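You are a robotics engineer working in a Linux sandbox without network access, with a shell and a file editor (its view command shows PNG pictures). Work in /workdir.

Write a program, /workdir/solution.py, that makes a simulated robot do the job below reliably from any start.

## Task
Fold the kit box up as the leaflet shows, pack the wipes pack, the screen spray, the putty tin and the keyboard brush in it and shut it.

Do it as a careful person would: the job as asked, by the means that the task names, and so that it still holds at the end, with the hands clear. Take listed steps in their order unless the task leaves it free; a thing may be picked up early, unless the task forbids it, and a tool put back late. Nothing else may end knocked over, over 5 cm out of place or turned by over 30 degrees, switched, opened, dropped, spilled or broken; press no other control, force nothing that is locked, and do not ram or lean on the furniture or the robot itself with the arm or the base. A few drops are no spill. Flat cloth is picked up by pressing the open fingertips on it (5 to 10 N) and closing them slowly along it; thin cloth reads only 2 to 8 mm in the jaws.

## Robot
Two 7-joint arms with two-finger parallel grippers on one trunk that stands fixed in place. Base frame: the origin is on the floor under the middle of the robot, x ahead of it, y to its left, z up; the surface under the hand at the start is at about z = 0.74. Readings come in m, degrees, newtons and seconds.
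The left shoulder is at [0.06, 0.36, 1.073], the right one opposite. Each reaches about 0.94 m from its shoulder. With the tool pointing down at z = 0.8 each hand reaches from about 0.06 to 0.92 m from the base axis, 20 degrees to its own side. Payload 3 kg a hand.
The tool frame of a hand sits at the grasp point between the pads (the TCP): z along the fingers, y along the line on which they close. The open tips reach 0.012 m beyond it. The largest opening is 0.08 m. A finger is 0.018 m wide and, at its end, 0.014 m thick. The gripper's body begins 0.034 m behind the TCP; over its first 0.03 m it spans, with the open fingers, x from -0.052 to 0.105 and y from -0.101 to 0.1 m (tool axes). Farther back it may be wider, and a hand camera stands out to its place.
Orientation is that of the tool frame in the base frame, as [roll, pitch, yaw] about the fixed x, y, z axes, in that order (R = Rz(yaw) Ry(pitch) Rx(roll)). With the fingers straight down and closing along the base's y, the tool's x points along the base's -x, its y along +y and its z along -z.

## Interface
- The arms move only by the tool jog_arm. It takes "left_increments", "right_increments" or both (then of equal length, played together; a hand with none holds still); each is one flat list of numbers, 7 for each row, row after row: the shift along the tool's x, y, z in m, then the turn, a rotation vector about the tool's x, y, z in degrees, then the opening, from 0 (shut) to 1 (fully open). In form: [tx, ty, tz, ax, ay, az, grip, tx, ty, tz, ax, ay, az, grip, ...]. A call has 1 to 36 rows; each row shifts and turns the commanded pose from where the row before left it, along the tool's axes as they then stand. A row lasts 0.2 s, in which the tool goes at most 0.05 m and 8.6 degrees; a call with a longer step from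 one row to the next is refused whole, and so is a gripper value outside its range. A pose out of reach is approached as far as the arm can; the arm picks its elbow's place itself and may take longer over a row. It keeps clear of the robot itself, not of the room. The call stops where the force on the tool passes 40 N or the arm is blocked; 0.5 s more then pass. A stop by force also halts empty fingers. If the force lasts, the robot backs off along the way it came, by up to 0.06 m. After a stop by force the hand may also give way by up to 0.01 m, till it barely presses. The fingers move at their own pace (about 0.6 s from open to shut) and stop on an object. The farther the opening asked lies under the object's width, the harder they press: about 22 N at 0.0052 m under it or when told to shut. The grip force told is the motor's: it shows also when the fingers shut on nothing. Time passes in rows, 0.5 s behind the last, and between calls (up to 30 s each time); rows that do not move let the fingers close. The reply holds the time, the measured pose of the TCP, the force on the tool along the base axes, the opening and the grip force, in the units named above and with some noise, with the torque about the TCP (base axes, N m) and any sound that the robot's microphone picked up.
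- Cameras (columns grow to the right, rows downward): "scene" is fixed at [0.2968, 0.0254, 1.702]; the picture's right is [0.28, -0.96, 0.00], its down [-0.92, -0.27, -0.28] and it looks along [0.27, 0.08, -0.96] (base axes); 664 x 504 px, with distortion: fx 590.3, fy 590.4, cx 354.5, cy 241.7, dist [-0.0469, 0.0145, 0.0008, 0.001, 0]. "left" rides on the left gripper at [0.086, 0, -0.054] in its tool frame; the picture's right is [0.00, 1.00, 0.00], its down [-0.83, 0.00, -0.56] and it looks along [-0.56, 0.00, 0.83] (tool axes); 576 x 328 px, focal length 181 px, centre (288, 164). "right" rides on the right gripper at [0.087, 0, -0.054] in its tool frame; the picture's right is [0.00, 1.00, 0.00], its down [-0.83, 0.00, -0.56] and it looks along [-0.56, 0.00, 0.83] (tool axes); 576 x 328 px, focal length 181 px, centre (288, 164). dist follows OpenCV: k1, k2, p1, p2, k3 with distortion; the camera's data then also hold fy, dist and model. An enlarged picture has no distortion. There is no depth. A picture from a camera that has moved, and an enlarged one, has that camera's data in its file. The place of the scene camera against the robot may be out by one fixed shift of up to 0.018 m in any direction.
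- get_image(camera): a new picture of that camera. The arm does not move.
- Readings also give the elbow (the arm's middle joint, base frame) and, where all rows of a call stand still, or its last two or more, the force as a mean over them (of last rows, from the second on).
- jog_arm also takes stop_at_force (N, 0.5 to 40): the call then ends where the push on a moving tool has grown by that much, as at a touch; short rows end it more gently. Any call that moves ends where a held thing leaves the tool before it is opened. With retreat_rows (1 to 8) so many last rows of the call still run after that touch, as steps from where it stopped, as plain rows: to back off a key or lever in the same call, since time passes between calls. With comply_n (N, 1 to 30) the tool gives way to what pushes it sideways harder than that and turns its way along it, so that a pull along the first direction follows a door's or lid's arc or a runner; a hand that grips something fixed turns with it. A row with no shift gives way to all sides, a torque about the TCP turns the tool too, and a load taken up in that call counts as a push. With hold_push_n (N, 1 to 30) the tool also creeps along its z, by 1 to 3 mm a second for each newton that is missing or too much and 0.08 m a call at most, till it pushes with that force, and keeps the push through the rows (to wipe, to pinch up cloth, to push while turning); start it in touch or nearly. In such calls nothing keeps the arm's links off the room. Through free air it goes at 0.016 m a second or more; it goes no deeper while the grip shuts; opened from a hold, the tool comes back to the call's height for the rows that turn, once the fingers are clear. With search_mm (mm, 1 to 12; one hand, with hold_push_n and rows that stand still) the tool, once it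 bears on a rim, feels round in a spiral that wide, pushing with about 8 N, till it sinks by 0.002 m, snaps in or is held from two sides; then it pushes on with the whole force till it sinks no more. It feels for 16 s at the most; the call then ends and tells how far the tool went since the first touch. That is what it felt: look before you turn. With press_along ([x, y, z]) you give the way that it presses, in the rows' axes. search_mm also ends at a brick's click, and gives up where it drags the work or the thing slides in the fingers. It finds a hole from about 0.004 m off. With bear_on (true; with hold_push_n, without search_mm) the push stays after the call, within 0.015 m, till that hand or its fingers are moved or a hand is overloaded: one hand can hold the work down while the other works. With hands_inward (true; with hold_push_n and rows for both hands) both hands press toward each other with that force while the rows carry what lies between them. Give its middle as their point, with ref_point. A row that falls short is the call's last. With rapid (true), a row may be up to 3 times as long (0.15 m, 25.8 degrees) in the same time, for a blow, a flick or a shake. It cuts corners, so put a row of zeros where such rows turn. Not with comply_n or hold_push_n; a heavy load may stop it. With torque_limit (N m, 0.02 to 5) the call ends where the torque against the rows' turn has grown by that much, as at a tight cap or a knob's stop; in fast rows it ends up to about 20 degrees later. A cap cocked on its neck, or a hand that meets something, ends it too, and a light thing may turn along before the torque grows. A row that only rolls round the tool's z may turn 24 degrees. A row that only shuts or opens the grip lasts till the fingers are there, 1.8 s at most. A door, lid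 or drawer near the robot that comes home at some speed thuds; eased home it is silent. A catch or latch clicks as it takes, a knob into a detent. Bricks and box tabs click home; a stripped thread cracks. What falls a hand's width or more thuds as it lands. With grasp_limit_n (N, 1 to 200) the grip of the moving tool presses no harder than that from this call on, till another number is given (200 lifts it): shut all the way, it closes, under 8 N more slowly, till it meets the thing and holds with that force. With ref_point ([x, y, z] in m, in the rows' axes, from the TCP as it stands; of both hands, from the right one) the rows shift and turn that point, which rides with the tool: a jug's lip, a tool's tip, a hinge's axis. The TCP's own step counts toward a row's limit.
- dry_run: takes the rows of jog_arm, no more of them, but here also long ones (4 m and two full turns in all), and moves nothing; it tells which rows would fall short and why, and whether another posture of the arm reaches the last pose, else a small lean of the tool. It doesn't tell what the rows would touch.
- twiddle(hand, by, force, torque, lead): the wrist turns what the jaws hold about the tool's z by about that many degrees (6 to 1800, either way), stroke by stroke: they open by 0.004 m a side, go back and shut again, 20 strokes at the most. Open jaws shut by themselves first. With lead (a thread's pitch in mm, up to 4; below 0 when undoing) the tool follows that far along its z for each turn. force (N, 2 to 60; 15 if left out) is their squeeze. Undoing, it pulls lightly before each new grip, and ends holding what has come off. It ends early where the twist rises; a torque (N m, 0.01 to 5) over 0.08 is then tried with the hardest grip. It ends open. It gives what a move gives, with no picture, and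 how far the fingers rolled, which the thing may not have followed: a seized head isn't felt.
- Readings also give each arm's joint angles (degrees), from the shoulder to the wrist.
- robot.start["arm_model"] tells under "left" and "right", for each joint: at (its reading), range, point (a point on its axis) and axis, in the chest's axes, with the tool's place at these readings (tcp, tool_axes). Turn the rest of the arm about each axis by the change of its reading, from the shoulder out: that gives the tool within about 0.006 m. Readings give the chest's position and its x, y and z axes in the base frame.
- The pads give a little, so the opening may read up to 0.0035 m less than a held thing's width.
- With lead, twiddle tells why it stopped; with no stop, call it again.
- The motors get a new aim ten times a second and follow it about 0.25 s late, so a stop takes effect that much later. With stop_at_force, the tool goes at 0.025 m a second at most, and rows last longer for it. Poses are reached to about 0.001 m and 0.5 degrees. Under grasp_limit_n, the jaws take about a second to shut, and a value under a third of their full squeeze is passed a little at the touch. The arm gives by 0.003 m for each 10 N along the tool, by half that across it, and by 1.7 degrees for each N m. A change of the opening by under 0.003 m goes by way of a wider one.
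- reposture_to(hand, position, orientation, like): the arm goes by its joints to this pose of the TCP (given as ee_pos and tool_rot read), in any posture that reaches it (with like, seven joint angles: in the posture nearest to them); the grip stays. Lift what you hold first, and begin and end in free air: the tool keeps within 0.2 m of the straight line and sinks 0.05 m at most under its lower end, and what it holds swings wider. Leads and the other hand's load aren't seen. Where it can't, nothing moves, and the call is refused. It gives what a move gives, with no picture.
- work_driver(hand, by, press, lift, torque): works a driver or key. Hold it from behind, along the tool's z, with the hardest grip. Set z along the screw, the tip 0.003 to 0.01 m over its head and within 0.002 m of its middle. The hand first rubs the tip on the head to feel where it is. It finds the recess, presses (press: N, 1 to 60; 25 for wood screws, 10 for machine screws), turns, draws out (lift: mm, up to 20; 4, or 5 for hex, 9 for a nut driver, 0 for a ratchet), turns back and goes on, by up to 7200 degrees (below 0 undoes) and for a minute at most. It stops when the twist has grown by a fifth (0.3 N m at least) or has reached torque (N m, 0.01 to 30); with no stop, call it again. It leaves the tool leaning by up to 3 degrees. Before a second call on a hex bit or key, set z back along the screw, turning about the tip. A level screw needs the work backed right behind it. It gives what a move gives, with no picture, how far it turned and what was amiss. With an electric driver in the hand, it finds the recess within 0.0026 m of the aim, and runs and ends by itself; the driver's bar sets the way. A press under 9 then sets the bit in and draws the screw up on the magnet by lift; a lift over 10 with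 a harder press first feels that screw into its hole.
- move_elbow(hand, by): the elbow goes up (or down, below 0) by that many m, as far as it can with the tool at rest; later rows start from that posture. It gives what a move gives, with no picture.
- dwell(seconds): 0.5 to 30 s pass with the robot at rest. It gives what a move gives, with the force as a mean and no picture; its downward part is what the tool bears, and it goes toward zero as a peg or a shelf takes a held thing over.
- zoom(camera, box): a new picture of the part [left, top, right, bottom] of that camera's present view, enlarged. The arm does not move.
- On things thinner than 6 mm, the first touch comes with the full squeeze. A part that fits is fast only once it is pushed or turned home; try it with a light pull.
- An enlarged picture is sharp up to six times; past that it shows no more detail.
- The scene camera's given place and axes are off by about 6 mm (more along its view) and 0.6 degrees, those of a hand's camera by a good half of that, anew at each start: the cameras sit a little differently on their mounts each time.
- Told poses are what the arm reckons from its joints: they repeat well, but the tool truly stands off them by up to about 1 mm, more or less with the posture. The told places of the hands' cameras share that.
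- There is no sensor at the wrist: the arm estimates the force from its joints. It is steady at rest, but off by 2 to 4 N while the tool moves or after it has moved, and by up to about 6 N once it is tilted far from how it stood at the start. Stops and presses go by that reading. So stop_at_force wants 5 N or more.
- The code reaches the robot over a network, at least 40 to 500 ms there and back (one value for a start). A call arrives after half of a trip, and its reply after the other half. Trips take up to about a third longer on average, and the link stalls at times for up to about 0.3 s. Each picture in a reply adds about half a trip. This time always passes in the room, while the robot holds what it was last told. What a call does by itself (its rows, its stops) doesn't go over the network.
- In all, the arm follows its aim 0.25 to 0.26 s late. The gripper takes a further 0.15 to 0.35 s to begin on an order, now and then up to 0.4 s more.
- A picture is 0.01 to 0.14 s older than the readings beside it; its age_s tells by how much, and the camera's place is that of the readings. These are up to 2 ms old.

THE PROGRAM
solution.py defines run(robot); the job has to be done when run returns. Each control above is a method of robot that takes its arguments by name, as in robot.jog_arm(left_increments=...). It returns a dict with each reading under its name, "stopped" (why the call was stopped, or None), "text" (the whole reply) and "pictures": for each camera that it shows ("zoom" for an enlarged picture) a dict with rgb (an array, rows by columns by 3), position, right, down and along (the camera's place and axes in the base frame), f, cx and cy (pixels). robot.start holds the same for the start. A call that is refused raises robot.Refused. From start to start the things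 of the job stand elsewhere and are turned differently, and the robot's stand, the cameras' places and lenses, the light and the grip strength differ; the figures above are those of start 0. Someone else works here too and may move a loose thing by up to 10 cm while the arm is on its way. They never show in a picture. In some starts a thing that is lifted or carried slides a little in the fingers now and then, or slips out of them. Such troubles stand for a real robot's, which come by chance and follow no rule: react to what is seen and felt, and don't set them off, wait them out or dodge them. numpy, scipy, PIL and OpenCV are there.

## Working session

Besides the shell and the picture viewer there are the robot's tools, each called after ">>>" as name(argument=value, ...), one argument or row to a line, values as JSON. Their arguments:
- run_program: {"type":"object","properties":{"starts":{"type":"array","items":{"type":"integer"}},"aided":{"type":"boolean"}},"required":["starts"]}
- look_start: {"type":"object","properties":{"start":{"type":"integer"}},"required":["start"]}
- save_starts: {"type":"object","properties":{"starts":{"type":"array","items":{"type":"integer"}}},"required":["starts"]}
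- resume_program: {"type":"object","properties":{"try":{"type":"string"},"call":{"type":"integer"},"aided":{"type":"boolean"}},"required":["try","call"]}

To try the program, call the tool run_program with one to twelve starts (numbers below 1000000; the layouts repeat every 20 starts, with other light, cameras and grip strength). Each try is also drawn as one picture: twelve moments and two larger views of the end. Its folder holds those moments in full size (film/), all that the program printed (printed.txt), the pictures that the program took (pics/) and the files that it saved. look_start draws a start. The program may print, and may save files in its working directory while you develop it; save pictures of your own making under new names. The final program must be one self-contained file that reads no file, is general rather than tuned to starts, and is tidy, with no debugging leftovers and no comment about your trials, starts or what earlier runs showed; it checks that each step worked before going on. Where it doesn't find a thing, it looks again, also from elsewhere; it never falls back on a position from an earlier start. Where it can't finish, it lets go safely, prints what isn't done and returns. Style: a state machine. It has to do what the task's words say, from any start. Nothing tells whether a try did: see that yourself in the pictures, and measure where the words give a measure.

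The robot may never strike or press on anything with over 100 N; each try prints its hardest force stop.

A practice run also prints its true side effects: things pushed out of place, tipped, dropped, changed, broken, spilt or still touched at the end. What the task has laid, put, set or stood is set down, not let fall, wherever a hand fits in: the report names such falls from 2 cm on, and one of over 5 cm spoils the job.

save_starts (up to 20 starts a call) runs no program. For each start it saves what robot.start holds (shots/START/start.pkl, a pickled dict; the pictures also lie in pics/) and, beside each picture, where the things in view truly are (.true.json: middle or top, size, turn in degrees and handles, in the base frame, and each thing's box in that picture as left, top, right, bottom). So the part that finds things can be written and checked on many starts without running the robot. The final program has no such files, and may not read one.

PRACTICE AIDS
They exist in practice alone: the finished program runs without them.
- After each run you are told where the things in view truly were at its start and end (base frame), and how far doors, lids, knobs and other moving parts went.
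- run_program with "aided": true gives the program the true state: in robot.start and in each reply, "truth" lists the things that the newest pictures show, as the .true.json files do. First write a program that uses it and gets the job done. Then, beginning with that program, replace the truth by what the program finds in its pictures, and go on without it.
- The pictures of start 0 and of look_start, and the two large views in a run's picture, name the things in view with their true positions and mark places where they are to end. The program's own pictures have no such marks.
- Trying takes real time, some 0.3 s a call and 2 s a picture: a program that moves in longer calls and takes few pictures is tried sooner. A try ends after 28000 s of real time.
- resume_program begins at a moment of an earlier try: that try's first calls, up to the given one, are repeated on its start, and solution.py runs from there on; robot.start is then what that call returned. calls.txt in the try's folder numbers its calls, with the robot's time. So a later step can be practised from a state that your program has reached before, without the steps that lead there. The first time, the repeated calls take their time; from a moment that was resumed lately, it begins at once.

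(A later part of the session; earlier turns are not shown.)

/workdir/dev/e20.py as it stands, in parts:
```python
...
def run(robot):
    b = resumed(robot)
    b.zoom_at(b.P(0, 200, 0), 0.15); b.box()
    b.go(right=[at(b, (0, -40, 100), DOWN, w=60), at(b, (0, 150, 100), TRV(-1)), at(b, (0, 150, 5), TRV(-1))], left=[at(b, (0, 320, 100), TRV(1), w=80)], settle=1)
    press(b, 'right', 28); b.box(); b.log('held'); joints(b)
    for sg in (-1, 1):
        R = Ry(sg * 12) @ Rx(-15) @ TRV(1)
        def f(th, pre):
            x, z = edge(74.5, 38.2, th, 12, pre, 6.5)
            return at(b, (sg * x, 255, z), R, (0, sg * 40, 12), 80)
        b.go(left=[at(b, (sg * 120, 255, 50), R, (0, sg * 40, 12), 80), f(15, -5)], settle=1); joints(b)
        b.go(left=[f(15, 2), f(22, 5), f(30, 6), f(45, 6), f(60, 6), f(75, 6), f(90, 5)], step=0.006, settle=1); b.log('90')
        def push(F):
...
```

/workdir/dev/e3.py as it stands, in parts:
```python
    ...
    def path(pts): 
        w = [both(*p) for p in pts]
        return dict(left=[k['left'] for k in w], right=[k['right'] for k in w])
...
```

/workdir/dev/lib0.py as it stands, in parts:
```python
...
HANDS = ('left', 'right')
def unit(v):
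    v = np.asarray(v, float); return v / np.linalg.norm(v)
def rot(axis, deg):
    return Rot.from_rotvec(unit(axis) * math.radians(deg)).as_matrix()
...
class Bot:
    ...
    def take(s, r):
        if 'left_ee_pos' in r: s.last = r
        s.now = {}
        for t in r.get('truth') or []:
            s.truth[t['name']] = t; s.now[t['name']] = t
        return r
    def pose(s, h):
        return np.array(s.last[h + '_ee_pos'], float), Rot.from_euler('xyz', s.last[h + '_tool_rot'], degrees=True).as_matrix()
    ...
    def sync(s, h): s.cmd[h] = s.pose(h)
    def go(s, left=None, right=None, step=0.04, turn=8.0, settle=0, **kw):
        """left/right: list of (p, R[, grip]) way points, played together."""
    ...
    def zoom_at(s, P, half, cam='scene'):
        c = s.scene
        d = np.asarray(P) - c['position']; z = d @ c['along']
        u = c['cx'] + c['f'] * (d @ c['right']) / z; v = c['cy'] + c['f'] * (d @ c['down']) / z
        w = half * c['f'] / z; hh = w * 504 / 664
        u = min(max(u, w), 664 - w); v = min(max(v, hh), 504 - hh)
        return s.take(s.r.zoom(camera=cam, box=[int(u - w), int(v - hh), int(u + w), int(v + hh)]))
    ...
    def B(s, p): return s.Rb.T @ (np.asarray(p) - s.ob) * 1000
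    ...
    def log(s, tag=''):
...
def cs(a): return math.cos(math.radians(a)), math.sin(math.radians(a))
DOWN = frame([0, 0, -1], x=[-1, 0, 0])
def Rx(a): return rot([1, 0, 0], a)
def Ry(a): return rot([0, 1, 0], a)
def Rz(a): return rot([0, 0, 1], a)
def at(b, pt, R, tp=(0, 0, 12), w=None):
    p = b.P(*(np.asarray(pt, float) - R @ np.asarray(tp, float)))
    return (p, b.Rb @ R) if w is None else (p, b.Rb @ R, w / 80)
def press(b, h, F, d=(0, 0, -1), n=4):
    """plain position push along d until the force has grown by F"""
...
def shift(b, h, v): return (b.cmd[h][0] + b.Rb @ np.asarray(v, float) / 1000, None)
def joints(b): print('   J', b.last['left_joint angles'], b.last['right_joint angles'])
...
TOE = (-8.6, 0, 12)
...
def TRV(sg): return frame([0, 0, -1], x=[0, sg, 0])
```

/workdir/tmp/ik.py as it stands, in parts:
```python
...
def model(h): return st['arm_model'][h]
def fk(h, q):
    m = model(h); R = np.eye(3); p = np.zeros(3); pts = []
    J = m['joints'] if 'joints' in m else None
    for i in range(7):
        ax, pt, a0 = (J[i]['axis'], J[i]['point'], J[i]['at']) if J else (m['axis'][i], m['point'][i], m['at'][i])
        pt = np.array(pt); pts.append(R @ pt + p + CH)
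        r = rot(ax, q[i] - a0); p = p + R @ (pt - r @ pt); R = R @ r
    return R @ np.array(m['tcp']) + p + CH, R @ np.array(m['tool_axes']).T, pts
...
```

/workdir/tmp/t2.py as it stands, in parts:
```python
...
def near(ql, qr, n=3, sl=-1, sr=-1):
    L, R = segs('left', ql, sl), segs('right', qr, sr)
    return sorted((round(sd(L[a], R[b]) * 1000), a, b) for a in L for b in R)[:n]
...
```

```bash
cd /workdir && cat > tmp/t5.py <<'EOF'
import sys; sys.path.insert(0, 'tmp')
from t2 import *
def swivel(h, P):
    S, E, W = P[0], P[3], P[4]
    u = unit(W - S); e = E - S; e = unit(e - u * (e @ u)); up = unit(np.array([0, 0, 1]) - u * u[2]); side = np.cross(up, u)
    return math.degrees(math.atan2(e @ side, e @ up)) * (1 if h == 'left' else -1)
def iks(h, p, R, sw):
    m = model(h); lo, hi = np.array(m['range']).T
    yaw = math.degrees(math.atan2(-R[1, 0], -R[0, 0])) * (1 if h == 'left' else -1)
    if yaw > 100: yaw -= 360
    q0 = np.array([20 - sw * 0.8, 45, sw * 1.1, 120, -sw, 40, np.clip(45 + yaw, -200, 110)], float)
    def res(q):
        pp, RR, P = fk(h, q)
        return np.r_[(pp - p) * 1000, np.degrees(Rot.from_matrix(R.T @ RR).as_rotvec()) * 2, swivel(h, P) - sw]
    s = least_squares(res, q0, bounds=(lo + 3, hi - 3), max_nfev=60)
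    return s.x, np.linalg.norm(s.fun[:6])
def W(box, pt, R, tp=(0, 0, 12)):
    x, y, yaw = box; Rb = Rz(yaw)
    return np.array([x, y, 740]) / 1000 + Rb @ (np.asarray(pt, float) - R @ np.asarray(tp, float)) / 1000, Rb @ R
if __name__ == '__main__':
  for box in ((562, 36, -6), (562, -30, 15), (400, -70, 10), (430, -30, 10), (450, 150, 10)):
    for sw in (10, 30, 45):
        out = []
        qr, er = iks('right', *W(box, (0, 150, 3), TRV(-1)), sw)
        for sg in (-1, 1):
            for x, z in ((115, 7), (50, 20)):
                ql, el = iks('left', *W(box, (sg * x, 255, z), Ry(sg * 12) @ Rx(-15) @ TRV(1), (0, sg * 40, 12)), sw)
                out.append((near(ql, qr, 1)[0], round(el)))
        print(box, sw, out, ql, qr, fk('left', ql)[2][3] * 1000)
EOF
python3 tmp/t5.py
```

```text
(562, 36, -6) 10 [((4, 'j6', 'flange'), 0), ((-12, 'j6', 'flange'), 0), ((-7, 'j6', 'flange'), 0), ((-18, 'j6', 'flange'), 0)] [-13.  35.  17. 117.   6.  42. -97.] [ 39.  63.  11.  68. -13.  50. -32.] [ 305.  393. 1286.]
(562, 36, -6) 30 [((39, 'cam', 'bar'), 0), ((24, 'cam', 'cam'), 0), ((7, 'j6', 'flange'), 0), ((18, 'j6', 'flange'), 0)] [-40.  46.  44. 116. -24.  45. -78.] [ 26.  68.  32.  67. -37.  55. -22.] [ 301.  488. 1252.]
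(562, 36, -6) 45 [((39, 'cam', 'bar'), 0), ((24, 'cam', 'cam'), 0), ((22, 'j6', 'flange'), 0), ((24, 'cam', 'cam'), 0)] [-52.  57.  56. 114. -42.  52. -66.] [ 18.  74.  47.  65. -53.  61. -17.] [ 294.  544. 1207.]
(562, -30, 15) 10 [((39, 'cam', 'bar'), 0), ((24, 'cam', 'cam'), 0), ((4, 'j6', 'flange'), 0), ((6, 'j6', 'flange'), 0)] [-11.  25.  23. 139.  23.  24. -84.] [ 33.  48.  13.  98. -17.  36. -49.] [ 266.  365. 1326.]
(562, -30, 15) 30 [((39, 'cam', 'bar'), 0), ((24, 'cam', 'cam'), 0), ((39, 'cam', 'bar'), 0), ((24, 'cam', 'cam'), 0)] [-45.  40.  50. 138. -29.  25. -47.] [ 13.  56.  36.  95. -45.  44. -34.] [ 276.  487. 1282.]
(562, -30, 15) 45 [((39, 'cam', 'bar'), 0), ((24, 'cam', 'cam'), 0), ((39, 'cam', 'bar'), 0), ((24, 'cam', 'cam'), 0)] [-57.  53.  59. 135. -53.  34. -31.] [  3.  65.  50.  94. -61.  53. -27.] [ 270.  555. 1230.]
(400, -70, 10) 10 [((25, 'bar', 'cam'), 25), ((19, 'cam', 'cam'), 5), ((-5, 'j6', 'flange'), 0), ((-17, 'j6', 'flange'), 0)] [-10.  16.  37. 158.  45.  13. -97.] [ 34.  35.  17. 126. -26.  23. -27.] [ 218.  338. 1358.]
(400, -70, 10) 30 [((39, 'cam', 'bar'), 0), ((24, 'cam', 'cam'), 0), ((39, 'cam', 'bar'), 0), ((24, 'cam', 'cam'), 0)] [-51.  35.  54. 157. -49.  15. -29.] [  7.  46.  43. 122. -58.  35.  -8.] [ 252.  488. 1304.]
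(400, -70, 10) 45 [((39, 'cam', 'bar'), 0), ((24, 'cam', 'cam'), 0), ((39, 'cam', 'bar'), 0), ((24, 'cam', 'cam'), 0)] [-62.  49.  61. 154. -70.  28. -15.] [ -4.  57.  56. 121. -72.  47.  -1.] [ 247.  561. 1250.]
(430, -30, 10) 10 [((31, 'bar', 'cam'), 22), ((23, 'cam', 'cam'), 1), ((-5, 'j6', 'flange'), 0), ((-15, 'j6', 'flange'), 0)] [-18.  17.  35. 156.  34.  16. -95.] [ 37.  39.  15. 116. -21.  28. -31.] [ 224.  363. 1355.]
(430, -30, 10) 30 [((39, 'cam', 'bar'), 0), ((24, 'cam', 'cam'), 0), ((39, 'cam', 'bar'), 0), ((24, 'cam', 'cam'), 0)] [-56.  35.  55. 155. -42.  18. -41.] [ 13.  49.  40. 113. -52.  38. -13.] [ 238.  506. 1304.]
(430, -30, 10) 45 [((39, 'cam', 'bar'), 0), ((24, 'cam', 'cam'), 0), ((39, 'cam', 'bar'), 0), ((24, 'cam', 'cam'), 0)] [-68.  49.  62. 152. -65.  30. -26.] [  2.  59.  53. 111. -67.  49.  -6.] [ 227.  578. 1250.]
(450, 150, 10) 10 [((-10, 'j6', 'flange'), 18), ((24, 'cam', 'cam'), 0), ((-7, 'j6', 'flange'), 0), ((-25, 'j6', 'flange'), 0)] [ -48.   18.   33.  153.   10.   25. -103.] [ 53.  63.  11.  68. -13.  50. -33.] [ 203.  450. 1352.]
(450, 150, 10) 30 [((46, 'bar', 'cam'), 18), ((-24, 'j6', 'flange'), 0), ((20, 'j6', 'flange'), 0), ((24, 'cam', 'cam'), 0)] [-83.  35.  58. 151. -37.  30. -69.] [ 40.  68.  32.  67. -37.  55. -23.] [ 156.  566. 1307.]
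(450, 150, 10) 45 [((39, 'cam', 'bar'), 0), ((-26, 'j6', 'flange'), 0), ((39, 'cam', 'bar'), 0), ((24, 'cam', 'cam'), 0)] [-93.  49.  64. 149. -57.  41. -56.] [ 33.  74.  47.  65. -53.  61. -18.] [ 119.  626. 1253.]
```

```bash
cd /workdir && cat >> dev/lib0.py <<'EOF'

from scipy.optimize import least_squares
import pickle
MODEL = pickle.load(open('/workdir/shots/0/start.pkl', 'rb'))['arm_model']
def chain_fk(h, q):
    m = MODEL[h]; R = np.eye(3); p = np.array([0, 0, 1.073]); pts = []
    for ax, pt, a0, a in zip(m['axis'], np.array(m['point']), m['at'], q):
        pts.append(R @ pt + p); r = rot(ax, a - a0); p = p + R @ (pt - r @ pt); R = R @ r
    S, E, W = pts[0], pts[3], pts[4]
    u = unit(W - S); up = unit(np.array([0, 0, 1]) - u * u[2])
    sw = math.degrees(math.atan2((E - S) @ np.cross(up, u), (E - S) @ up)) * (1 if h == 'left' else -1)
    return R @ np.array(m['tcp']) + p, R @ np.array(m['tool_axes']).T, sw
def posture(b, h, pose, sw=42):
    p, R = pose[:2]; lo, hi = np.array(MODEL[h]['range']).T
    yaw = math.degrees(math.atan2(-R[1, 0], -R[0, 0])) * (1 if h == 'left' else -1)
    if yaw > 80: yaw -= 360
    def res(q):
        pp, RR, s = chain_fk(h, q)
        return np.r_[(pp - p) * 1000, np.degrees(Rot.from_matrix(R.T @ RR).as_rotvec()) * 2, s - sw]
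    q = least_squares(res, [20 - sw * 0.8, 45, sw * 1.1, 120, -sw, 40, np.clip(55 + yaw, -200, 110)], bounds=(lo + 3, hi - 3), max_nfev=60).x
    r = b.take(b.r.reposture_to(hand=h, position=[float(v) for v in p], orientation=[float(v) for v in Rot.from_matrix(R).as_euler('xyz', degrees=True)], like=[float(v) for v in q]))
    b.sync(h); print('   posture', h, q, r[h + '_joint angles'], r['t'], r['stopped'])
def swivels(b): print('   swivel', [round(chain_fk(h, b.last[h + '_joint angles'])[2]) for h in HANDS], b.last['left_joint angles'], b.last['right_joint angles'])
EOF
python3 - <<'EOF'
s=open('/workdir/dev/e20.py').read()
s=s.replace("""    b.go(right=[at(b, (0, -40, 100), DOWN, w=60), at(b, (0, 150, 100), TRV(-1)), at(b, (0, 150, 5), TRV(-1))], left=[at(b, (0, 320, 100), TRV(1), w=80)], settle=1)
""","""    posture(b, 'left', at(b, (0, 330, 130), TRV(1)), 45); posture(b, 'right', at(b, (0, 0, 130), TRV(-1)), 45)
    b.go(right=[at(b, (0, 150, 100), TRV(-1), w=60), at(b, (0, 150, 5), TRV(-1))], left=[at(b, (0, 320, 100), TRV(1), w=80)], settle=1)
""").replace('joints(b)','swivels(b)')
open('/workdir/dev/e20.py','w').write(s)
EOF
cat dev/lib0.py dev/e20.py > solution.py
cat > tmp/p.sh <<'EOF'
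#!/bin/bash
# print the newest run's log
d=$(ls -d /workdir/runs/* | tail -1); echo $d
cut -c1-${1:-230} $d/printed.txt | sed -e 's/fw=.. //' -e 's/iw=.. //' -e 's/lfe=.. //' -e 's/rfe=.. //' -e 's/wt=.. //' -e 's/[lr]s=89 //g'
tail -1 $d/calls.txt; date
EOF
chmod +x tmp/p.sh
```

```text
(no output)
```

>>> resume_program(
  try="036_start1",
  call=128,
  aided=true,
)

```text
start 1: the program ran to its end; ended at 404 s after 40 calls; force stops 0; side effects: kit box lid is still touched; picture: runs/038_start1/film.png
truly, at the start (base frame, m): kit box middle [0.563, 0.041, 0.741], turned -6.0 degrees; wipes pack middle [0.794, 0.116, 0.75], turned 81.0 degrees; kit box inside top [0.563, 0.043, 0.743], turned -6.0 degrees; screen spray middle [0.781, 0.29, 0.75], turned 24.0 degrees; putty tin middle [0.743, -0.104, 0.75], turned -140.0 degrees; keyboard brush middle [0.803, -0.006, 0.749], turned -148.0 degrees; kit box inner wall middle [0.546, -0.122, 0.741], turned to 0.0 degrees (shut 90.0, open 0.0); kit box wall top middle [0.549, -0.095, 0.741], turned to -0.0 degrees (shut 90.0, open 0.0); kit box front wall middle [0.552, -0.067, 0.741], turned to -0.0 degrees (shut 90.0, open 0.0); kit box left front ear middle [0.449, -0.057, 0.741], turned to -0.0 degrees (shut 90.0, open 0.0); kit box lid middle [0.586, 0.252, 0.741], turned to 0.0 degrees (shut 90.0, open 0.0); kit box lid flap middle [0.596, 0.351, 0.741], turned to 0.0 degrees (shut 90.0, open 0.0); kit box right front ear middle [0.655, -0.079, 0.741], turned to -0.0 degrees (shut 90.0, open 0.0); kit box right lid wing middle [0.679, 0.246, 0.741], turned to 0.0 degrees (shut 90.0, open 0.0); kit box left lid wing middle [0.493, 0.265, 0.741], turned to 0.0 degrees (shut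 90.0, open 0.0); kit box back wall middle [0.575, 0.149, 0.741], turned to -0.0 degrees (shut 90.0, open 0.0)
truly, at the end (base frame, m): kit box middle [0.545, 0.007, 0.742], turned -6.0 degrees; wipes pack middle [0.794, 0.116, 0.75], turned 81.0 degrees; kit box inside top [0.545, 0.009, 0.743], turned -6.0 degrees; screen spray middle [0.781, 0.29, 0.75], turned 24.0 degrees; putty tin middle [0.743, -0.104, 0.75], turned -140.0 degrees; keyboard brush middle [0.803, -0.006, 0.749], turned -148.0 degrees; kit box lid middle [0.568, 0.218, 0.741], turned to 0.1 degrees (shut 90.0, open 0.0); kit box back wall middle [0.556, 0.116, 0.741], turned to -0.1 degrees (shut 90.0, open 0.0); kit box right lid wing middle [0.66, 0.212, 0.746], turned to 13.9 degrees (shut 90.0, open 0.0); kit box left lid wing middle [0.498, 0.229, 0.76], turned to 103.6 degrees (shut 90.0, open 0.0); kit box lid flap middle [0.578, 0.316, 0.745], turned to 10.8 degrees (shut 90.0, open 0.0); kit box right back ear middle [0.606, 0.087, 0.766], turned to 79.8 degrees (shut 90.0, open 0.0); kit box left back ear middle [0.502, 0.099, 0.766], turned to 77.3 degrees (shut 90.0, open 0.0); kit box right side middle [0.624, -0.001, 0.766], turned to 89.0 degrees (shut 90.0, open 0.0); kit box left side middle [0.466, 0.016, 0.766], turned to 89.0 degrees (shut 90.0, open 0.0); kit box inner wall middle [0.536, -0.069, 0.767], turned to 93.2 degrees (shut 90.0, open 0.0)
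truly, parts that move: kit box inner wall turns from 90 (shut) to 0 (open) degrees: 0 at the start, 0 to 93.2 on the way, 93.2 at the end; kit box wall top turns from 90 (shut) to 0 (open) degrees: -0 at the start, -0 to 86 on the way, 86 at the end; kit box front wall turns from 90 (shut) to 0 (open) degrees: -0 at the start, -0 to 89.4 on the way, 89.4 at the end; kit box left front ear turns from 90 (shut) to 0 (open) degrees: -0 at the start, -0 to 89.6 on the way, 89.6 at the end; kit box lid turns from 90 (shut) to 0 (open) degrees: 0 at the start, 0 to 0.1 on the way, 0.1 at the end; kit box lid flap turns from 90 (shut) to 0 (open) degrees: 0 at the start, 0 to 17.8 on the way, 10.8 at the end; kit box right front ear turns from 90 (shut) to 0 (open) degrees: -0 at the start, -0 to -0 on the way, -0 at the end; kit box right lid wing turns from 90 (shut) to 0 (open) degrees: 0 at the start, 0 to 14.1 on the way, 13.9 at the end
9.  258.1  49.7] F[ 1.5 -1.4  0.1] w80 | R [ 25.5 180.6  14.9] F[ 5.5 -3.4 25.1] w60 | iw=93 lbe=77 llw=64 ls=89 flap=11 rbe=80 rlw=14 rs=89 box[1.  0.1 2. ] yaw-6 tilt0
133 t=345 | L [-17.  257.5  46.8] F[-4.5 -0.1  4.9] w80 | R [ 25.4 180.6  14.9] F[ 5.6 -2.9 24.7] w60 | iw=93 lbe=77 llw=125 ls=89 flap=11 rbe=80 rlw=14 rs=89 box[1.  0.1 2. ] yaw-6 tilt0
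pressed t=354 | L [ -4.2 257.9  27.8] F[-8.8 -0.9 13.2] w80 | R [ 25.2 180.7  14.9] F[ 5.9 -1.8 24.5] w60 | iw=93 lbe=77 llw=172 ls=89 flap=11 rbe=80 rlw=14 rs=89 box[1.  0.1 2. ] yaw-6 tilt0
rel t=357 | L [-59.2 257.9  50. ] F[ 1.6 -1.4  0.5] w80 | R [ 25.2 180.8  14.9] F[ 5.2 -2.3 25.3] w60 | iw=93 lbe=77 llw=98 ls=89 flap=11 rbe=80 rlw=14 rs=89 box[1.  0.1 2. ] yaw-6 tilt0
133 t=359 | L [-16.6 257.5  45.6] F[-1.6 -1.3  1.6] w80 | R [ 25.1 180.8  14.9] F[ 5.1 -2.5 25.6] w60 | iw=93 lbe=77 llw=128 ls=89 flap=11 rbe=80 rlw=14 rs=89 box[1.  0.1 2. ] yaw-6 tilt0
pressed t=372 | L [ -5.4 258.2  28.5] F[-5.4 -1.   7.8] w80 | R [ 25.  180.9  14.9] F[ 5.6 -1.8 25.9] w60 | iw=93 lbe=77 llw=172 ls=89 flap=11 rbe=80 rlw=14 rs=89 box[1.  0.1 2. ] yaw-6 tilt0
10s t=383 | L [ -5.2 258.2  28.5] F[-4.5 -0.8  7.6] w80 | R [ 24.9 181.1  14.8] F[ 5.7 -1.7 25.8] w60 | iw=93 lbe=77 llw=172 ls=89 flap=11 rbe=80 rlw=14 rs=89 box[1.  0.1 2. ] yaw-6 tilt0
rel t=386 | L [-59.4 258.2  49.4] F[ 1.2 -0.6  0.1] w80 | R [ 24.9 181.1  14.8] F[ 5.2 -1.4 26.3] w60 | iw=93 lbe=77 llw=104 ls=89 flap=11 rbe=80 rlw=14 rs=89 box[1.  0.1 2. ] yaw-6 tilt0
133 t=388 | L [-17.1 258.1  45.3] F[-2.6 -1.4  0. ] w80 | R [ 24.8 181.1  14.8] F[ 5.3 -1.6 26.2] w60 | iw=93 lbe=77 llw=128 ls=89 flap=11 rbe=80 rlw=14 rs=89 box[1.  0.1 2. ] yaw-6 tilt0
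pressed t=398 | L [ -6.2 257.7  26.7] F[-15.6   2.8  19.3] w80 | R [ 24.8 181.2  14.8] F[ 6.2 -0.8 24.7] w60 | iw=93 lbe=77 llw=172 ls=89 flap=11 rbe=80 rlw=14 rs=89 box[1.  0.1 2. ] yaw-6 tilt0
rel t=401 | L [-60.2 257.5  48.9] F[ 2.5 -0.4  0.2] w80 | R [ 24.8 181.2  14.8] F[ 4.8 -1.1 25.7] w60 | iw=93 lbe=77 llw=104 ls=89 flap=11 rbe=80 rlw=14 rs=89 box[1.  0.1 2. ] yaw-6 tilt0
   ! ['left hand out of reach, approached as far as the arm can: row 2 (row 2: the arm would meet the other arm; short by 0.017 m and 3.0 degrees)']
   J [-65.0, 54.5, 65.2, 132.4, -61.6, 37.4, -51.4] [17.5, 76.1, 49.1, 63.4, -55.9, 62.1, -16.2]
SHORT t=404 | L [ -8.4 257.4  75.5] F[ 0.  -0.4 -0.1] w80 | R [ 24.7 181.1  14.8] F[ 4.4 -1.2 25.6] w60 | iw=93 lbe=77 llw=104 ls=89 flap=11 rbe=80 rlw=14 rs=89 box[1.  0.1 2. ] yaw-6 tilt0
```

```bash
/workdir/tmp/p.sh
```

```text
/workdir/runs/038_start1
   posture left [-71.6  47.4  73.6 125.6 -58.7  55.8 -58.3] [-70.7, 45.1, 72.2, 125.9, -56.8, 53.9, -59.3] 319.9 None
   posture right [-14.8  52.5  63.  103.3 -54.2  60.6 -14.5] [-13.4, 50.4, 60.7, 103.5, -51.4, 59.0, -16.0] 322.7 None
held t=332 | L [ 20.4 349.8 113. ] F[ 0.  -1.3  1.1] w80 | R [ 20.4 181.   14.5] F[-4.3 -8.1 27.6] w61 | lbe=77 llw=15 flap=11 rbe=80 rlw=14 box[0. 0. 2.] yaw-5 tilt0
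   swivel [42, 46] [-66.7, 46.8, 67.8, 125.8, -59.8, 51.4, -56.6] [18.2, 75.0, 47.5, 64.3, -54.1, 61.4, -16.5]
   swivel [43, 46] [-65.6, 51.9, 53.6, 142.1, -94.4, 20.2, -28.7] [18.2, 75.0, 47.4, 64.3, -54.1, 61.3, -16.5]
90 t=338 | L [-36.4 257.8  52.4] F[-5.3 -0.5  0.2] w80 | R [ 25.6 180.5  14.9] F[ 5.6 -3.3 24.5] w60 | lbe=77 llw=84 flap=11 rbe=80 rlw=14 box[1.  0.1 2. ] yaw-6 tilt0
133 t=340 | L [-16.8 257.4  46.8] F[-5.4  1.   4.6] w80 | R [ 25.5 180.6  14.9] F[ 6.  -2.8 24.2] w60 | lbe=77 llw=125 flap=11 rbe=80 rlw=14 box[1.  0.1 2. ] yaw-6 tilt0
rel t=342 | L [-59.  258.1  49.7] F[ 1.5 -1.4  0.1] w80 | R [ 25.5 180.6  14.9] F[ 5.5 -3.4 25.1] w60 | lbe=77 llw=64 flap=11 rbe=80 rlw=14 box[1.  0.1 2. ] yaw-6 tilt0
133 t=345 | L [-17.  257.5  46.8] F[-4.5 -0.1  4.9] w80 | R [ 25.4 180.6  14.9] F[ 5.6 -2.9 24.7] w60 | lbe=77 llw=125 flap=11 rbe=80 rlw=14 box[1.  0.1 2. ] yaw-6 tilt0
pressed t=354 | L [ -4.2 257.9  27.8] F[-8.8 -0.9 13.2] w80 | R [ 25.2 180.7  14.9] F[ 5.9 -1.8 24.5] w60 | lbe=77 llw=172 flap=11 rbe=80 rlw=14 box[1.  0.1 2. ] yaw-6 tilt0
rel t=357 | L [-59.2 257.9  50. ] F[ 1.6 -1.4  0.5] w80 | R [ 25.2 180.8  14.9] F[ 5.2 -2.3 25.3] w60 | lbe=77 llw=98 flap=11 rbe=80 rlw=14 box[1.  0.1 2. ] yaw-6 tilt0
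133 t=359 | L [-16.6 257.5  45.6] F[-1.6 -1.3  1.6] w80 | R [ 25.1 180.8  14.9] F[ 5.1 -2.5 25.6] w60 | lbe=77 llw=128 flap=11 rbe=80 rlw=14 box[1.  0.1 2. ] yaw-6 tilt0
pressed t=372 | L [ -5.4 258.2  28.5] F[-5.4 -1.   7.8] w80 | R [ 25.  180.9  14.9] F[ 5.6 -1.8 25.9] w60 | lbe=77 llw=172 flap=11 rbe=80 rlw=14 box[1.  0.1 2. ] yaw-6 tilt0
10s t=383 | L [ -5.2 258.2  28.5] F[-4.5 -0.8  7.6] w80 | R [ 24.9 181.1  14.8] F[ 5.7 -1.7 25.8] w60 | lbe=77 llw=172 flap=11 rbe=80 rlw=14 box[1.  0.1 2. ] yaw-6 tilt0
rel t=386 | L [-59.4 258.2  49.4] F[ 1.2 -0.6  0.1] w80 | R [ 24.9 181.1  14.8] F[ 5.2 -1.4 26.3] w60 | lbe=77 llw=104 flap=11 rbe=80 rlw=14 box[1.  0.1 2. ] yaw-6 tilt0
133 t=388 | L [-17.1 258.1  45.3] F[-2.6 -1.4  0. ] w80 | R [ 24.8 181.1  14.8] F[ 5.3 -1.6 26.2] w60 | lbe=77 llw=128 flap=11 rbe=80 rlw=14 box[1.  0.1 2. ] yaw-6 tilt0
pressed t=398 | L [ -6.2 257.7  26.7] F[-15.6   2.8  19.3] w80 | R [ 24.8 181.2  14.8] F[ 6.2 -0.8 24.7] w60 | lbe=77 llw=172 flap=11 rbe=80 rlw=14 box[1.  0.1 2. ] yaw-6 tilt0
rel t=401 | L [-60.2 257.5  48.9] F[ 2.5 -0.4  0.2] w80 | R [ 24.8 181.2  14.8] F[ 4.8 -1.1 25.7] w60 | lbe=77 llw=104 flap=11 rbe=80 rlw=14 box[1.  0.1 2. ] yaw-6 tilt0
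   ! ['left hand out of reach, approached as far as the arm can: row 2 (row 2: the arm would meet the other arm; short by 0.017 m and 3.0 degrees)']
   J [-65.0, 54.5, 65.2, 132.4, -61.6, 37.4, -51.4] [17.5, 76.1, 49.1, 63.4, -55.9, 62.1, -16.2]
SHORT t=404 | L [ -8.4 257.4  75.5] F[ 0.  -0.4 -0.1] w80 | R [ 24.7 181.1  14.8] F[ 4.4 -1.2 25.6] w60 | lbe=77 llw=104 flap=11 rbe=80 rlw=14 box[1.  0.1 2. ] yaw-6 tilt0
168 403.5 s jog_arm
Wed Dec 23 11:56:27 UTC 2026
```

```bash
cd /workdir && cat > dev/e21.py <<'EOF'

def run(robot):
    b = Bot(robot); b.scene = robot.start['pictures']['scene']; b.box()
    b.zoom_at(b.P(0, 0, 0), 0.15)
    posture(b, 'left', at(b, (0, 200, 200), TRV(1)), 45); posture(b, 'right', at(b, (0, -120, 200), TRV(-1)), 45)
    b.go(left=[at(b, (0, 70, 60), TRV(1), w=80), at(b, (0, 70, 5), TRV(1))], settle=1)
    press(b, 'left', 28); b.box(); b.log('held')
    for sg, pre in ((-1, 6), (1, 6)):
        Y = -70
        def f(x, z, lam): return at(b, (sg * x, Y, z), Ry(sg * lam) @ TRV(-1), (0, -sg * 40, 12), 80)
        b.go(right=[f(133, 40, 3), f(133, 3, 3)], settle=1); swivels(b)
        press(b, 'right', 4); b.log('table')
        p, R = b.pose('right'); z0 = b.B(p + R @ np.array([0, -sg * 0.04, 0.012]))[2] + 0.1; print('z0', z0)
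        b.go(right=[f(133, z0, 3), f(129, z0, 3)], step=0.002, settle=1); b.log('near')
        b.go(right=[f(128.3 - 2, z0 - 0.3, 3), f(128.3 - pre, z0 - 1, 3)], step=0.002, settle=1); b.log('pushed')
        def arc(th, lam, dz=0): return f(78.8 + 49.5 * cs(th)[0] - pre, z0 - 1 + 49.5 * cs(th)[1] + dz, lam)
        b.go(right=[arc(5, 3), arc(10, 5), arc(16, 8)], step=0.004, settle=1); b.log('16')
        b.go(right=[arc(24, 10, -1), arc(32, 12, -3), arc(45, 12, -6)], step=0.006, settle=1); b.log('45')
        b.go(right=[f(135, 25, 5), f(135, 60, 3)], step=0.01, settle=1); b.log('rel')
    robot.zoom(camera='right', box=[178, 200, 398, 325])
EOF
cat dev/lib0.py dev/e21.py > solution.py
```

```text
(no output)
```

>>> run_program(
  starts=[1],
  aided=true,
)

```text
start 1: the program ran to its end; ended at 44 s after 21 calls; force stops 0; side effects: kit box is still touched; picture: runs/039_start1/film.png
truly, at the start (base frame, m): kit box middle [0.563, 0.041, 0.741], turned -6.0 degrees; wipes pack middle [0.794, 0.116, 0.75], turned 81.0 degrees; kit box inside top [0.563, 0.043, 0.743], turned -6.0 degrees; screen spray middle [0.781, 0.29, 0.75], turned 24.0 degrees; putty tin middle [0.743, -0.104, 0.75], turned -140.0 degrees; keyboard brush middle [0.803, -0.006, 0.749], turned -148.0 degrees; kit box inner wall middle [0.546, -0.122, 0.741], turned to 0.0 degrees (shut 90.0, open 0.0); kit box wall top middle [0.549, -0.095, 0.741], turned to -0.0 degrees (shut 90.0, open 0.0); kit box front wall middle [0.552, -0.067, 0.741], turned to -0.0 degrees (shut 90.0, open 0.0); kit box left front ear middle [0.449, -0.057, 0.741], turned to -0.0 degrees (shut 90.0, open 0.0); kit box lid middle [0.586, 0.252, 0.741], turned to 0.0 degrees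 (shut 90.0, open 0.0); kit box lid flap middle [0.596, 0.351, 0.741], turned to 0.0 degrees (shut 90.0, open 0.0); kit box right front ear middle [0.655, -0.079, 0.741], turned to -0.0 degrees (shut 90.0, open 0.0); kit box right lid wing middle [0.679, 0.246, 0.741], turned to 0.0 degrees (shut 90.0, open 0.0); kit box left lid wing middle [0.493, 0.265, 0.741], turned to 0.0 degrees (shut 90.0, open 0.0); kit box back wall middle [0.575, 0.149, 0.741], turned to -0.0 degrees (shut 90.0, open 0.0)
truly, at the end (base frame, m): kit box middle [0.563, 0.04, 0.741], turned -7.0 degrees; wipes pack middle [0.794, 0.116, 0.75], turned 81.0 degrees; kit box inside top [0.564, 0.041, 0.743], turned -7.0 degrees; screen spray middle [0.781, 0.29, 0.75], turned 24.0 degrees; putty tin middle [0.743, -0.104, 0.75], turned -140.0 degrees; keyboard brush middle [0.803, -0.006, 0.749], turned -148.0 degrees; kit box back wall middle [0.576, 0.148, 0.742], turned to 0.2 degrees (shut 90.0, open 0.0); kit box right front ear middle [0.653, -0.082, 0.742], turned to -0.0 degrees (shut 90.0, open 0.0); kit box right side middle [0.666, 0.028, 0.742], turned to 0.9 degrees (shut 90.0, open 0.0); kit box left back ear middle [0.473, 0.159, 0.742], turned to 0.1 degrees (shut 90.0, open 0.0); kit box right back ear middle [0.679, 0.135, 0.742], turned to 0.1 degrees (shut 90.0, open 0.0); kit box left side middle [0.46, 0.052, 0.742], turned to 1.3 degrees (shut 90.0, open 0.0); kit box front wall middle [0.551, -0.068, 0.742], turned to -0.0 degrees (shut 90.0, open 0.0); kit box wall top middle [0.547, -0.096, 0.742], turned to -0.0 degrees (shut 90.0, open 0.0); kit box lid middle [0.588, 0.251, 0.742], turned to -0.2 degrees (shut 90.0, open 0.0); kit box inner wall middle [0.544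, -0.123, 0.742], turned to -0.0 degrees (shut 90.0, open 0.0)
truly, parts that move: kit box inner wall turns from 90 (shut) to 0 (open) degrees: 0 at the start, 0 to 0 on the way, -0 at the end; kit box wall top turns from 90 (shut) to 0 (open) degrees: -0 at the start, -0 to -0 on the way, -0 at the end; kit box front wall turns from 90 (shut) to 0 (open) degrees: -0 at the start, -0 to -0 on the way, -0 at the end; kit box left front ear turns from 90 (shut) to 0 (open) degrees: -0 at the start, -0 to -0 on the way, -0 at the end; kit box lid turns from 90 (shut) to 0 (open) degrees: 0 at the start, -0.2 to 0 on the way, -0.2 at the end; kit box lid flap turns from 90 (shut) to 0 (open) degrees: 0 at the start, 0 to 0 on the way, 0 at the end; kit box right front ear turns from 90 (shut) to 0 (open) degrees: -0 at the start, -0 to -0 on the way, -0 at the end; kit box right lid wing turns from 90 (shut) to 0 (open) degrees: 0 at the start, 0 to 0 on the way, 0 at the end
   posture left [-64.5  44.4  83.9 124.5 -51.8  62.2 -48.4] [-64.4, 42.2, 83.2, 124.8, -49.9, 60.7, -49.3] 3.8 None
   posture right [-41.7  45.1  79.8 118.8 -51.3  63.2 -20.7] [-41.0, 42.7, 78.4, 118.9, -49.1, 61.7, -21.9] 6.9 None
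held t=13 | L [-0.7 69.4 14.8] F[-5.8  3.2 25.7] w80 | R [  -1.3 -119.8  212.4] F[-0.6  0.3  1.1] w80 |  box[0. 0. 1.] yaw-6 tilt0
   swivel [45, 41] [-28.7, 58.3, 54.2, 115.0, -68.8, 47.7, -28.7] [-17.4, 52.8, 53.5, 124.0, -74.0, 43.2, 4.4]
table t=17 | L [-0.3 69.1 14.8] F[-5.1  3.2 25.1] w80 | R [-94.2 -70.3  14.4] F[1.6 0.4 3. ] w80 |  box[0. 0. 1.] yaw-6 tilt0
z0 0.629063472070601
near t=19 | L [-0.2 69.1 15. ] F[-5.   3.1 24.5] w80 | R [-90.7 -70.3  14.7] F[-0.8  1.4  0.9] w80 |  box[0. 0. 1.] yaw-6 tilt0
pushed t=21 | L [ 0.6 69.  14.8] F[-3.1  2.3 23. ] w80 | R [-87.2 -70.2  14.2] F[-8.9 -2.1  3.2] w80 |  box[ 1.1 -0.9  1. ] yaw-6 tilt0
16 t=23 | L [ 1.4 68.8 14.8] F[-1.   1.6 22.7] w80 | R [-82.7 -70.3  30.3] F[-0.5  2.  -0.7] w80 | ls=1 box[ 2.1 -0.8  1. ] yaw-6 tilt0
45 t=25 | L [ 1.4 68.8 14.8] F[-0.3  2.1 23. ] w80 | R [-71.4 -70.3  48.1] F[ 1.3 -0.2  0.4] w80 | ls=1 box[ 2.1 -0.8  1. ] yaw-6 tilt0
rel t=28 | L [ 1.4 68.7 14.8] F[-0.4  2.  22.9] w80 | R [-96.1 -70.4  73.5] F[ 1.8 -0.7 -0.3] w80 | ls=1 box[ 2.1 -0.8  1. ] yaw-6 tilt0
   swivel [45, 48] [-28.5, 58.4, 54.1, 114.7, -68.7, 47.6, -28.5] [-13.5, 67.1, 52.2, 89.7, -58.5, 57.1, -26.4]
table t=32 | L [ 1.4 68.7 14.8] F[-0.1  1.5 22.6] w80 | R [ 93.4 -70.   14.4] F[-0.8 -1.1  4.5] w80 | ls=1 box[ 2.1 -0.8  1. ] yaw-6 tilt0
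z0 0.766666763493473
near t=34 | L [ 1.4 68.6 14.8] F[-0.3  1.3 22.9] w80 | R [ 90.6 -70.3  14.4] F[ 3.3 -0.9  2.5] w80 | ls=1 box[ 2.1 -0.8  1. ] yaw-6 tilt0
pushed t=36 | L [ 0.2 68.3 14.7] F[-3.7  3.  24.3] w80 | R [ 86.9 -72.5  14.1] F[ 9.8 -3.4  3. ] w80 | ls=1 box[ 0.1 -1.   1. ] yaw-7 tilt0
16 t=38 | L [-0.2 68.1 14.7] F[-3.9  3.2 24.7] w80 | R [ 81.3 -70.   29.5] F[ 0.1 -0.5  1.1] w80 | ls=1 rs=1 box[-0.9 -1.1  1. ] yaw-7 tilt0
45 t=40 | L [-0.2 68.  14.7] F[-3.5  2.5 24.3] w80 | R [ 70.8 -70.6  47.8] F[-0.1 -1.2  0.5] w80 | ls=1 rs=1 box[-0.9 -1.1  1. ] yaw-7 tilt0
rel t=43 | L [-0.1 67.9 14.7] F[-3.2  2.4 24.1] w80 | R [ 95.4 -70.4  73. ] F[-0.2 -0.2  0.5] w80 | ls=1 rs=1 box[-0.9 -1.1  1. ] yaw-7 tilt0
```

```bash
/workdir/tmp/p.sh
```

```text
/workdir/runs/039_start1
   posture left [-64.5  44.4  83.9 124.5 -51.8  62.2 -48.4] [-64.4, 42.2, 83.2, 124.8, -49.9, 60.7, -49.3] 3.8 None
   posture right [-41.7  45.1  79.8 118.8 -51.3  63.2 -20.7] [-41.0, 42.7, 78.4, 118.9, -49.1, 61.7, -21.9] 6.9 None
held t=13 | L [-0.7 69.4 14.8] F[-5.8  3.2 25.7] w80 | R [  -1.3 -119.8  212.4] F[-0.6  0.3  1.1] w80 |  box[0. 0. 1.] yaw-6 tilt0
   swivel [45, 41] [-28.7, 58.3, 54.2, 115.0, -68.8, 47.7, -28.7] [-17.4, 52.8, 53.5, 124.0, -74.0, 43.2, 4.4]
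table t=17 | L [-0.3 69.1 14.8] F[-5.1  3.2 25.1] w80 | R [-94.2 -70.3  14.4] F[1.6 0.4 3. ] w80 |  box[0. 0. 1.] yaw-6 tilt0
z0 0.629063472070601
near t=19 | L [-0.2 69.1 15. ] F[-5.   3.1 24.5] w80 | R [-90.7 -70.3  14.7] F[-0.8  1.4  0.9] w80 |  box[0. 0. 1.] yaw-6 tilt0
pushed t=21 | L [ 0.6 69.  14.8] F[-3.1  2.3 23. ] w80 | R [-87.2 -70.2  14.2] F[-8.9 -2.1  3.2] w80 |  box[ 1.1 -0.9  1. ] yaw-6 tilt0
16 t=23 | L [ 1.4 68.8 14.8] F[-1.   1.6 22.7] w80 | R [-82.7 -70.3  30.3] F[-0.5  2.  -0.7] w80 | ls=1 box[ 2.1 -0.8  1. ] yaw-6 tilt0
45 t=25 | L [ 1.4 68.8 14.8] F[-0.3  2.1 23. ] w80 | R [-71.4 -70.3  48.1] F[ 1.3 -0.2  0.4] w80 | ls=1 box[ 2.1 -0.8  1. ] yaw-6 tilt0
rel t=28 | L [ 1.4 68.7 14.8] F[-0.4  2.  22.9] w80 | R [-96.1 -70.4  73.5] F[ 1.8 -0.7 -0.3] w80 | ls=1 box[ 2.1 -0.8  1. ] yaw-6 tilt0
   swivel [45, 48] [-28.5, 58.4, 54.1, 114.7, -68.7, 47.6, -28.5] [-13.5, 67.1, 52.2, 89.7, -58.5, 57.1, -26.4]
table t=32 | L [ 1.4 68.7 14.8] F[-0.1  1.5 22.6] w80 | R [ 93.4 -70.   14.4] F[-0.8 -1.1  4.5] w80 | ls=1 box[ 2.1 -0.8  1. ] yaw-6 tilt0
z0 0.766666763493473
near t=34 | L [ 1.4 68.6 14.8] F[-0.3  1.3 22.9] w80 | R [ 90.6 -70.3  14.4] F[ 3.3 -0.9  2.5] w80 | ls=1 box[ 2.1 -0.8  1. ] yaw-6 tilt0
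pushed t=36 | L [ 0.2 68.3 14.7] F[-3.7  3.  24.3] w80 | R [ 86.9 -72.5  14.1] F[ 9.8 -3.4  3. ] w80 | ls=1 box[ 0.1 -1.   1. ] yaw-7 tilt0
16 t=38 | L [-0.2 68.1 14.7] F[-3.9  3.2 24.7] w80 | R [ 81.3 -70.   29.5] F[ 0.1 -0.5  1.1] w80 | ls=1 rs=1 box[-0.9 -1.1  1. ] yaw-7 tilt0
45 t=40 | L [-0.2 68.  14.7] F[-3.5  2.5 24.3] w80 | R [ 70.8 -70.6  47.8] F[-0.1 -1.2  0.5] w80 | ls=1 rs=1 box[-0.9 -1.1  1. ] yaw-7 tilt0
rel t=43 | L [-0.1 67.9 14.7] F[-3.2  2.4 24.1] w80 | R [ 95.4 -70.4  73. ] F[-0.2 -0.2  0.5] w80 | ls=1 rs=1 box[-0.9 -1.1  1. ] yaw-7 tilt0
21 43.2 s zoom
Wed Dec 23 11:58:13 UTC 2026
```

```bash
cd /workdir && cat > dev/e22.py <<'EOF'

def flick(b, h, f, hx, L, pre, ths=(12, 28, 45, 60), z0=None):
    b.go(**{h: [f(hx + L + 5, 40, 3), f(hx + L + 5, 3, 3)]}, settle=1)
    press(b, h, 4)
    z0 = 3 + (b.pose(h)[0][2] - f(hx + L + 5, 3, 3)[0][2]) * 1000 + 0.1
    b.go(**{h: [f(hx + L + 5, z0, 3), f(hx + L + 1, z0, 3), f(hx + L - 2, z0 - 0.3, 3), f(hx + L - pre, z0 - 1, 3)]}, step=0.004, settle=1); b.log(f'pushed z0={z0:.1f}')
    arc = lambda th: f(hx + (L - pre) * cs(th)[0], z0 - 1 + (L - pre * 0.6) * cs(th)[1], 3 + th / 8)
    b.go(**{h: [arc(t) for t in ths]}, step=0.04, settle=1); b.log('up')
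    b.go(**{h: [f(hx + L + 8, 35, 5), f(hx + L + 8, 60, 3)]}, step=0.02, settle=1); b.log('rel')
def run(robot):
    b = Bot(robot); b.scene = robot.start['pictures']['scene']; b.box()
    b.zoom_at(b.P(0, 0, 0), 0.15)
    posture(b, 'left', at(b, (0, 200, 200), TRV(1)), 45); posture(b, 'right', at(b, (0, -120, 200), TRV(-1)), 45)
    b.go(left=[at(b, (0, 70, 60), TRV(1), w=80), at(b, (0, 70, 5), TRV(1))], settle=1)
    press(b, 'left', 30); b.box(); b.log('held')
    for sg, pre in ((-1, 7), (1, 7)):
        def f(x, z, lam): return at(b, (sg * x, -70, z), Ry(sg * lam) @ TRV(-1), (0, -sg * 40, 12), 80)
        flick(b, 'right', f, 78.8, 49.5, pre); b.box()
    b.go(left=[shift(b, 'left', (0, 0, 10)), shift(b, 'left', (0, 0, 80)), at(b, (0, 330, 80), TRV(1), w=40)], right=[at(b, (0, -70, 90), TRV(-1))] * 2 + [at(b, (0, 150, 90), TRV(-1), w=70)], step=0.03)
    b.go(right=at(b, (0, 150, 5), TRV(-1)), settle=1)
    b.zoom_at(b.P(0, 220, 0), 0.12)
    press(b, 'right', 30); b.log('held')
    def f(y, z, lam): return at(b, (0, y, z), Rx(3 - lam) @ TRV(1), TOE, 40)
    flick(b, 'left', f, 291, 40, 9)
EOF
cat dev/lib0.py dev/e22.py > solution.py
```

```text
(no output)
```

>>> run_program(
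  starts=[11],
  aided=true,
)

```text
start 11: the program ran to its end; ended at 57 s after 31 calls; force stops 0; side effects: kit box lid is still touched; picture: runs/040_start11/film.png
truly, at the start (base frame, m): kit box middle [0.533, -0.03, 0.741], turned 18.0 degrees; wipes pack middle [0.704, 0.112, 0.75], turned 78.0 degrees; kit box inside top [0.532, -0.029, 0.743], turned 18.0 degrees; screen spray middle [0.809, 0.251, 0.75], turned 80.0 degrees; putty tin middle [0.741, -0.087, 0.75], turned 48.0 degrees; keyboard brush middle [0.762, 0.02, 0.749], turned 140.0 degrees; kit box inner wall middle [0.583, -0.187, 0.741], turned to 0.0 degrees (shut 90.0, open 0.0); folded teal t-shirt middle [0.564, -0.429, 0.769], turned -89.0 degrees; kit box wall top middle [0.574, -0.161, 0.741], turned to -0.0 degrees (shut 90.0, open 0.0); folded teal t-shirt middle [0.569, -0.423, 0.75], turned -91.0 degrees; kit box front wall middle [0.566, -0.134, 0.741], turned to -0.0 degrees (shut 90.0, open 0.0); kit box right front ear middle [0.665, -0.104, 0.741], turned to -0.0 degrees (shut 90.0, open 0.0); kit box right lid wing middle [0.557, 0.203, 0.741], turned to 0.0 degrees (shut 90.0, open 0.0); kit box left front ear middle [0.467, -0.166, 0.741], turned to -0.0 degrees (shut 90.0, open 0.0); kit box lid flap middle [0.439, 0.266, 0.741], turned to 0.0 degrees (shut 90.0, open 0.0); kit box lid middle [0.469, 0.172, 0.741], turned to 0.0 degrees (shut 90.0, open 0.0)
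truly, at the end (base frame, m): kit box middle [0.538, -0.032, 0.742], turned 18.0 degrees; wipes pack middle [0.704, 0.112, 0.75], turned 78.0 degrees; kit box inside top [0.538, -0.03, 0.743], turned 18.0 degrees; screen spray middle [0.809, 0.251, 0.75], turned 80.0 degrees; putty tin middle [0.741, -0.087, 0.75], turned 48.0 degrees; keyboard brush middle [0.762, 0.02, 0.749], turned 140.0 degrees; kit box back wall middle [0.505, 0.072, 0.741], turned to -0.1 degrees (shut 90.0, open 0.0); kit box lid middle [0.473, 0.17, 0.741], turned to 0.1 degrees (shut 90.0, open 0.0); kit box lid flap middle [0.443, 0.262, 0.75], turned to 25.8 degrees (shut 90.0, open 0.0); kit box left back ear middle [0.407, 0.039, 0.742], turned to 0.2 degrees (shut 90.0, open 0.0); kit box right back ear middle [0.603, 0.103, 0.742], turned to 0.2 degrees (shut 90.0, open 0.0); kit box left lid wing middle [0.383, 0.144, 0.742], turned to 0.4 degrees (shut 90.0, open 0.0); kit box right lid wing middle [0.561, 0.202, 0.742], turned to 0.3 degrees (shut 90.0, open 0.0); kit box left side middle [0.44, -0.064, 0.742], turned to 0.8 degrees (shut 90.0, open 0.0); kit box right side middle [0.637, 0.0, 0.742], turned to 1.2 degrees (shut 90.0, open 0.0); kit box front wall middle [0.572, -0.135, 0.742], turned to 0.0 degrees (shut 90.0, open 0.0)
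truly, parts that move: kit box inner wall turns from 90 (shut) to 0 (open) degrees: 0 at the start, 0 to 0 on the way, -0 at the end; kit box wall top turns from 90 (shut) to 0 (open) degrees: -0 at the start, -0 to -0 on the way, -0 at the end; kit box front wall turns from 90 (shut) to 0 (open) degrees: -0 at the start, -0 to -0 on the way, 0 at the end; kit box right front ear turns from 90 (shut) to 0 (open) degrees: -0 at the start, -0 to -0 on the way, -0 at the end; kit box right lid wing turns from 90 (shut) to 0 (open) degrees: 0 at the start, 0 to 0.3 on the way, 0.3 at the end; kit box left front ear turns from 90 (shut) to 0 (open) degrees: -0 at the start, -0 to -0 on the way, -0 at the end; kit box lid flap turns from 90 (shut) to 0 (open) degrees: 0 at the start, -0.1 to 58 on the way, 25.8 at the end; kit box lid turns from 90 (shut) to 0 (open) degrees: 0 at the start, -0.3 to 0.1 on the way, 0.1 at the end
   posture left [-69.   44.   96.6 139.9 -52.8  60.2  -8.6] [-69.3, 42.9, 96.7, 140.0, -51.9, 59.3, -9.3] 3.9 None
   posture right [-51.1  44.7  81.5 121.2 -51.5  62.8 -51.1] [-50.7, 42.6, 80.5, 121.4, -49.4, 61.3, -52.3] 7.1 None
held t=14 | L [ 0.4 70.4 15.3] F[-4.1  9.8 29.9] w80 | R [  -0.2 -118.7  212.7] F[-0.4  0.6 -1.5] w80 |  box[0. 0. 1.] yaw18 tilt0
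pushed z0=0.7 t=20 | L [ 1.5 69.9 15.1] F[-1.1  5.8 29.3] w80 | R [-85.9 -70.1  14.3] F[-15.2  -3.    6. ] w80 |  box[ 1.9 -0.6  1. ] yaw18 tilt0
up t=22 | L [ 2.2 69.5 15.2] F[ 0.8  6.1 28.3] w80 | R [-62.8 -69.4  58.4] F[-1.3  0.3 -0.6] w80 | ls=1 box[ 2.9 -0.9  1. ] yaw19 tilt0
rel t=24 | L [ 2.2 69.5 15.2] F[-0.5  4.9 28.5] w80 | R [-97.1 -70.   74. ] F[-0.8  0.8 -0.6] w80 | ls=1 box[ 2.9 -0.9  1. ] yaw19 tilt0
pushed z0=0.6 t=31 | L [-0.4 69.7 15.2] F[-1.6  2.5 27.2] w80 | R [ 85.2 -71.7  14.7] F[ 7.9 -0.8  1.4] w80 | ls=1 box[-1.3 -0.6  1. ] yaw18 tilt0
up t=32 | L [-0.9 69.7 15.2] F[-0.7  2.8 27.6] w80 | R [ 62.6 -69.7  58.1] F[-2.  -0.3 -0.6] w80 | ls=1 rs=1 box[-2.2 -0.3  1. ] yaw18 tilt0
rel t=34 | L [-0.9 69.6 15.2] F[-0.7  3.8 27.6] w80 | R [ 96.6 -69.4  74. ] F[-0.8  1.  -1.4] w80 | ls=1 rs=1 box[-2.2 -0.3  1. ] yaw18 tilt0
held t=46 | L [ -1.6 329.5  92.6] F[ 0.4  0.9 -0.2] w40 | R [  0.3 150.2  14.9] F[-9.8 -6.7 28.3] w70 | ls=1 rs=1 box[1.3 0.6 2. ] yaw18 tilt0
pushed z0=0.6 t=54 | L [ -0.1 338.7  12.6] F[-1.  25.4  7.9] w40 | R [  2.4 147.8  14.9] F[-5.3 -9.3 27.7] w70 | ls=1 rs=1 box[ 3.8 -1.2  2. ] yaw18 tilt0
up t=55 | L [  0.3 320.4  46.4] F[ 1.6 18.2 18.2] w40 | R [  2.7 146.3  14.9] F[ -4.3 -12.7  26.7] w70 | ls=1 flap=58 rs=1 box[ 4.1 -3.4  2. ] yaw18 tilt0
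rel t=57 | L [ -1.6 347.4  73. ] F[ 1.  -0.7  0. ] w40 | R [  3.3 148.3  14.9] F[-2.3 -7.3 26.5] w70 | ls=1 flap=26 rs=1 box[ 3.8 -1.2  2. ] yaw18 tilt0
```

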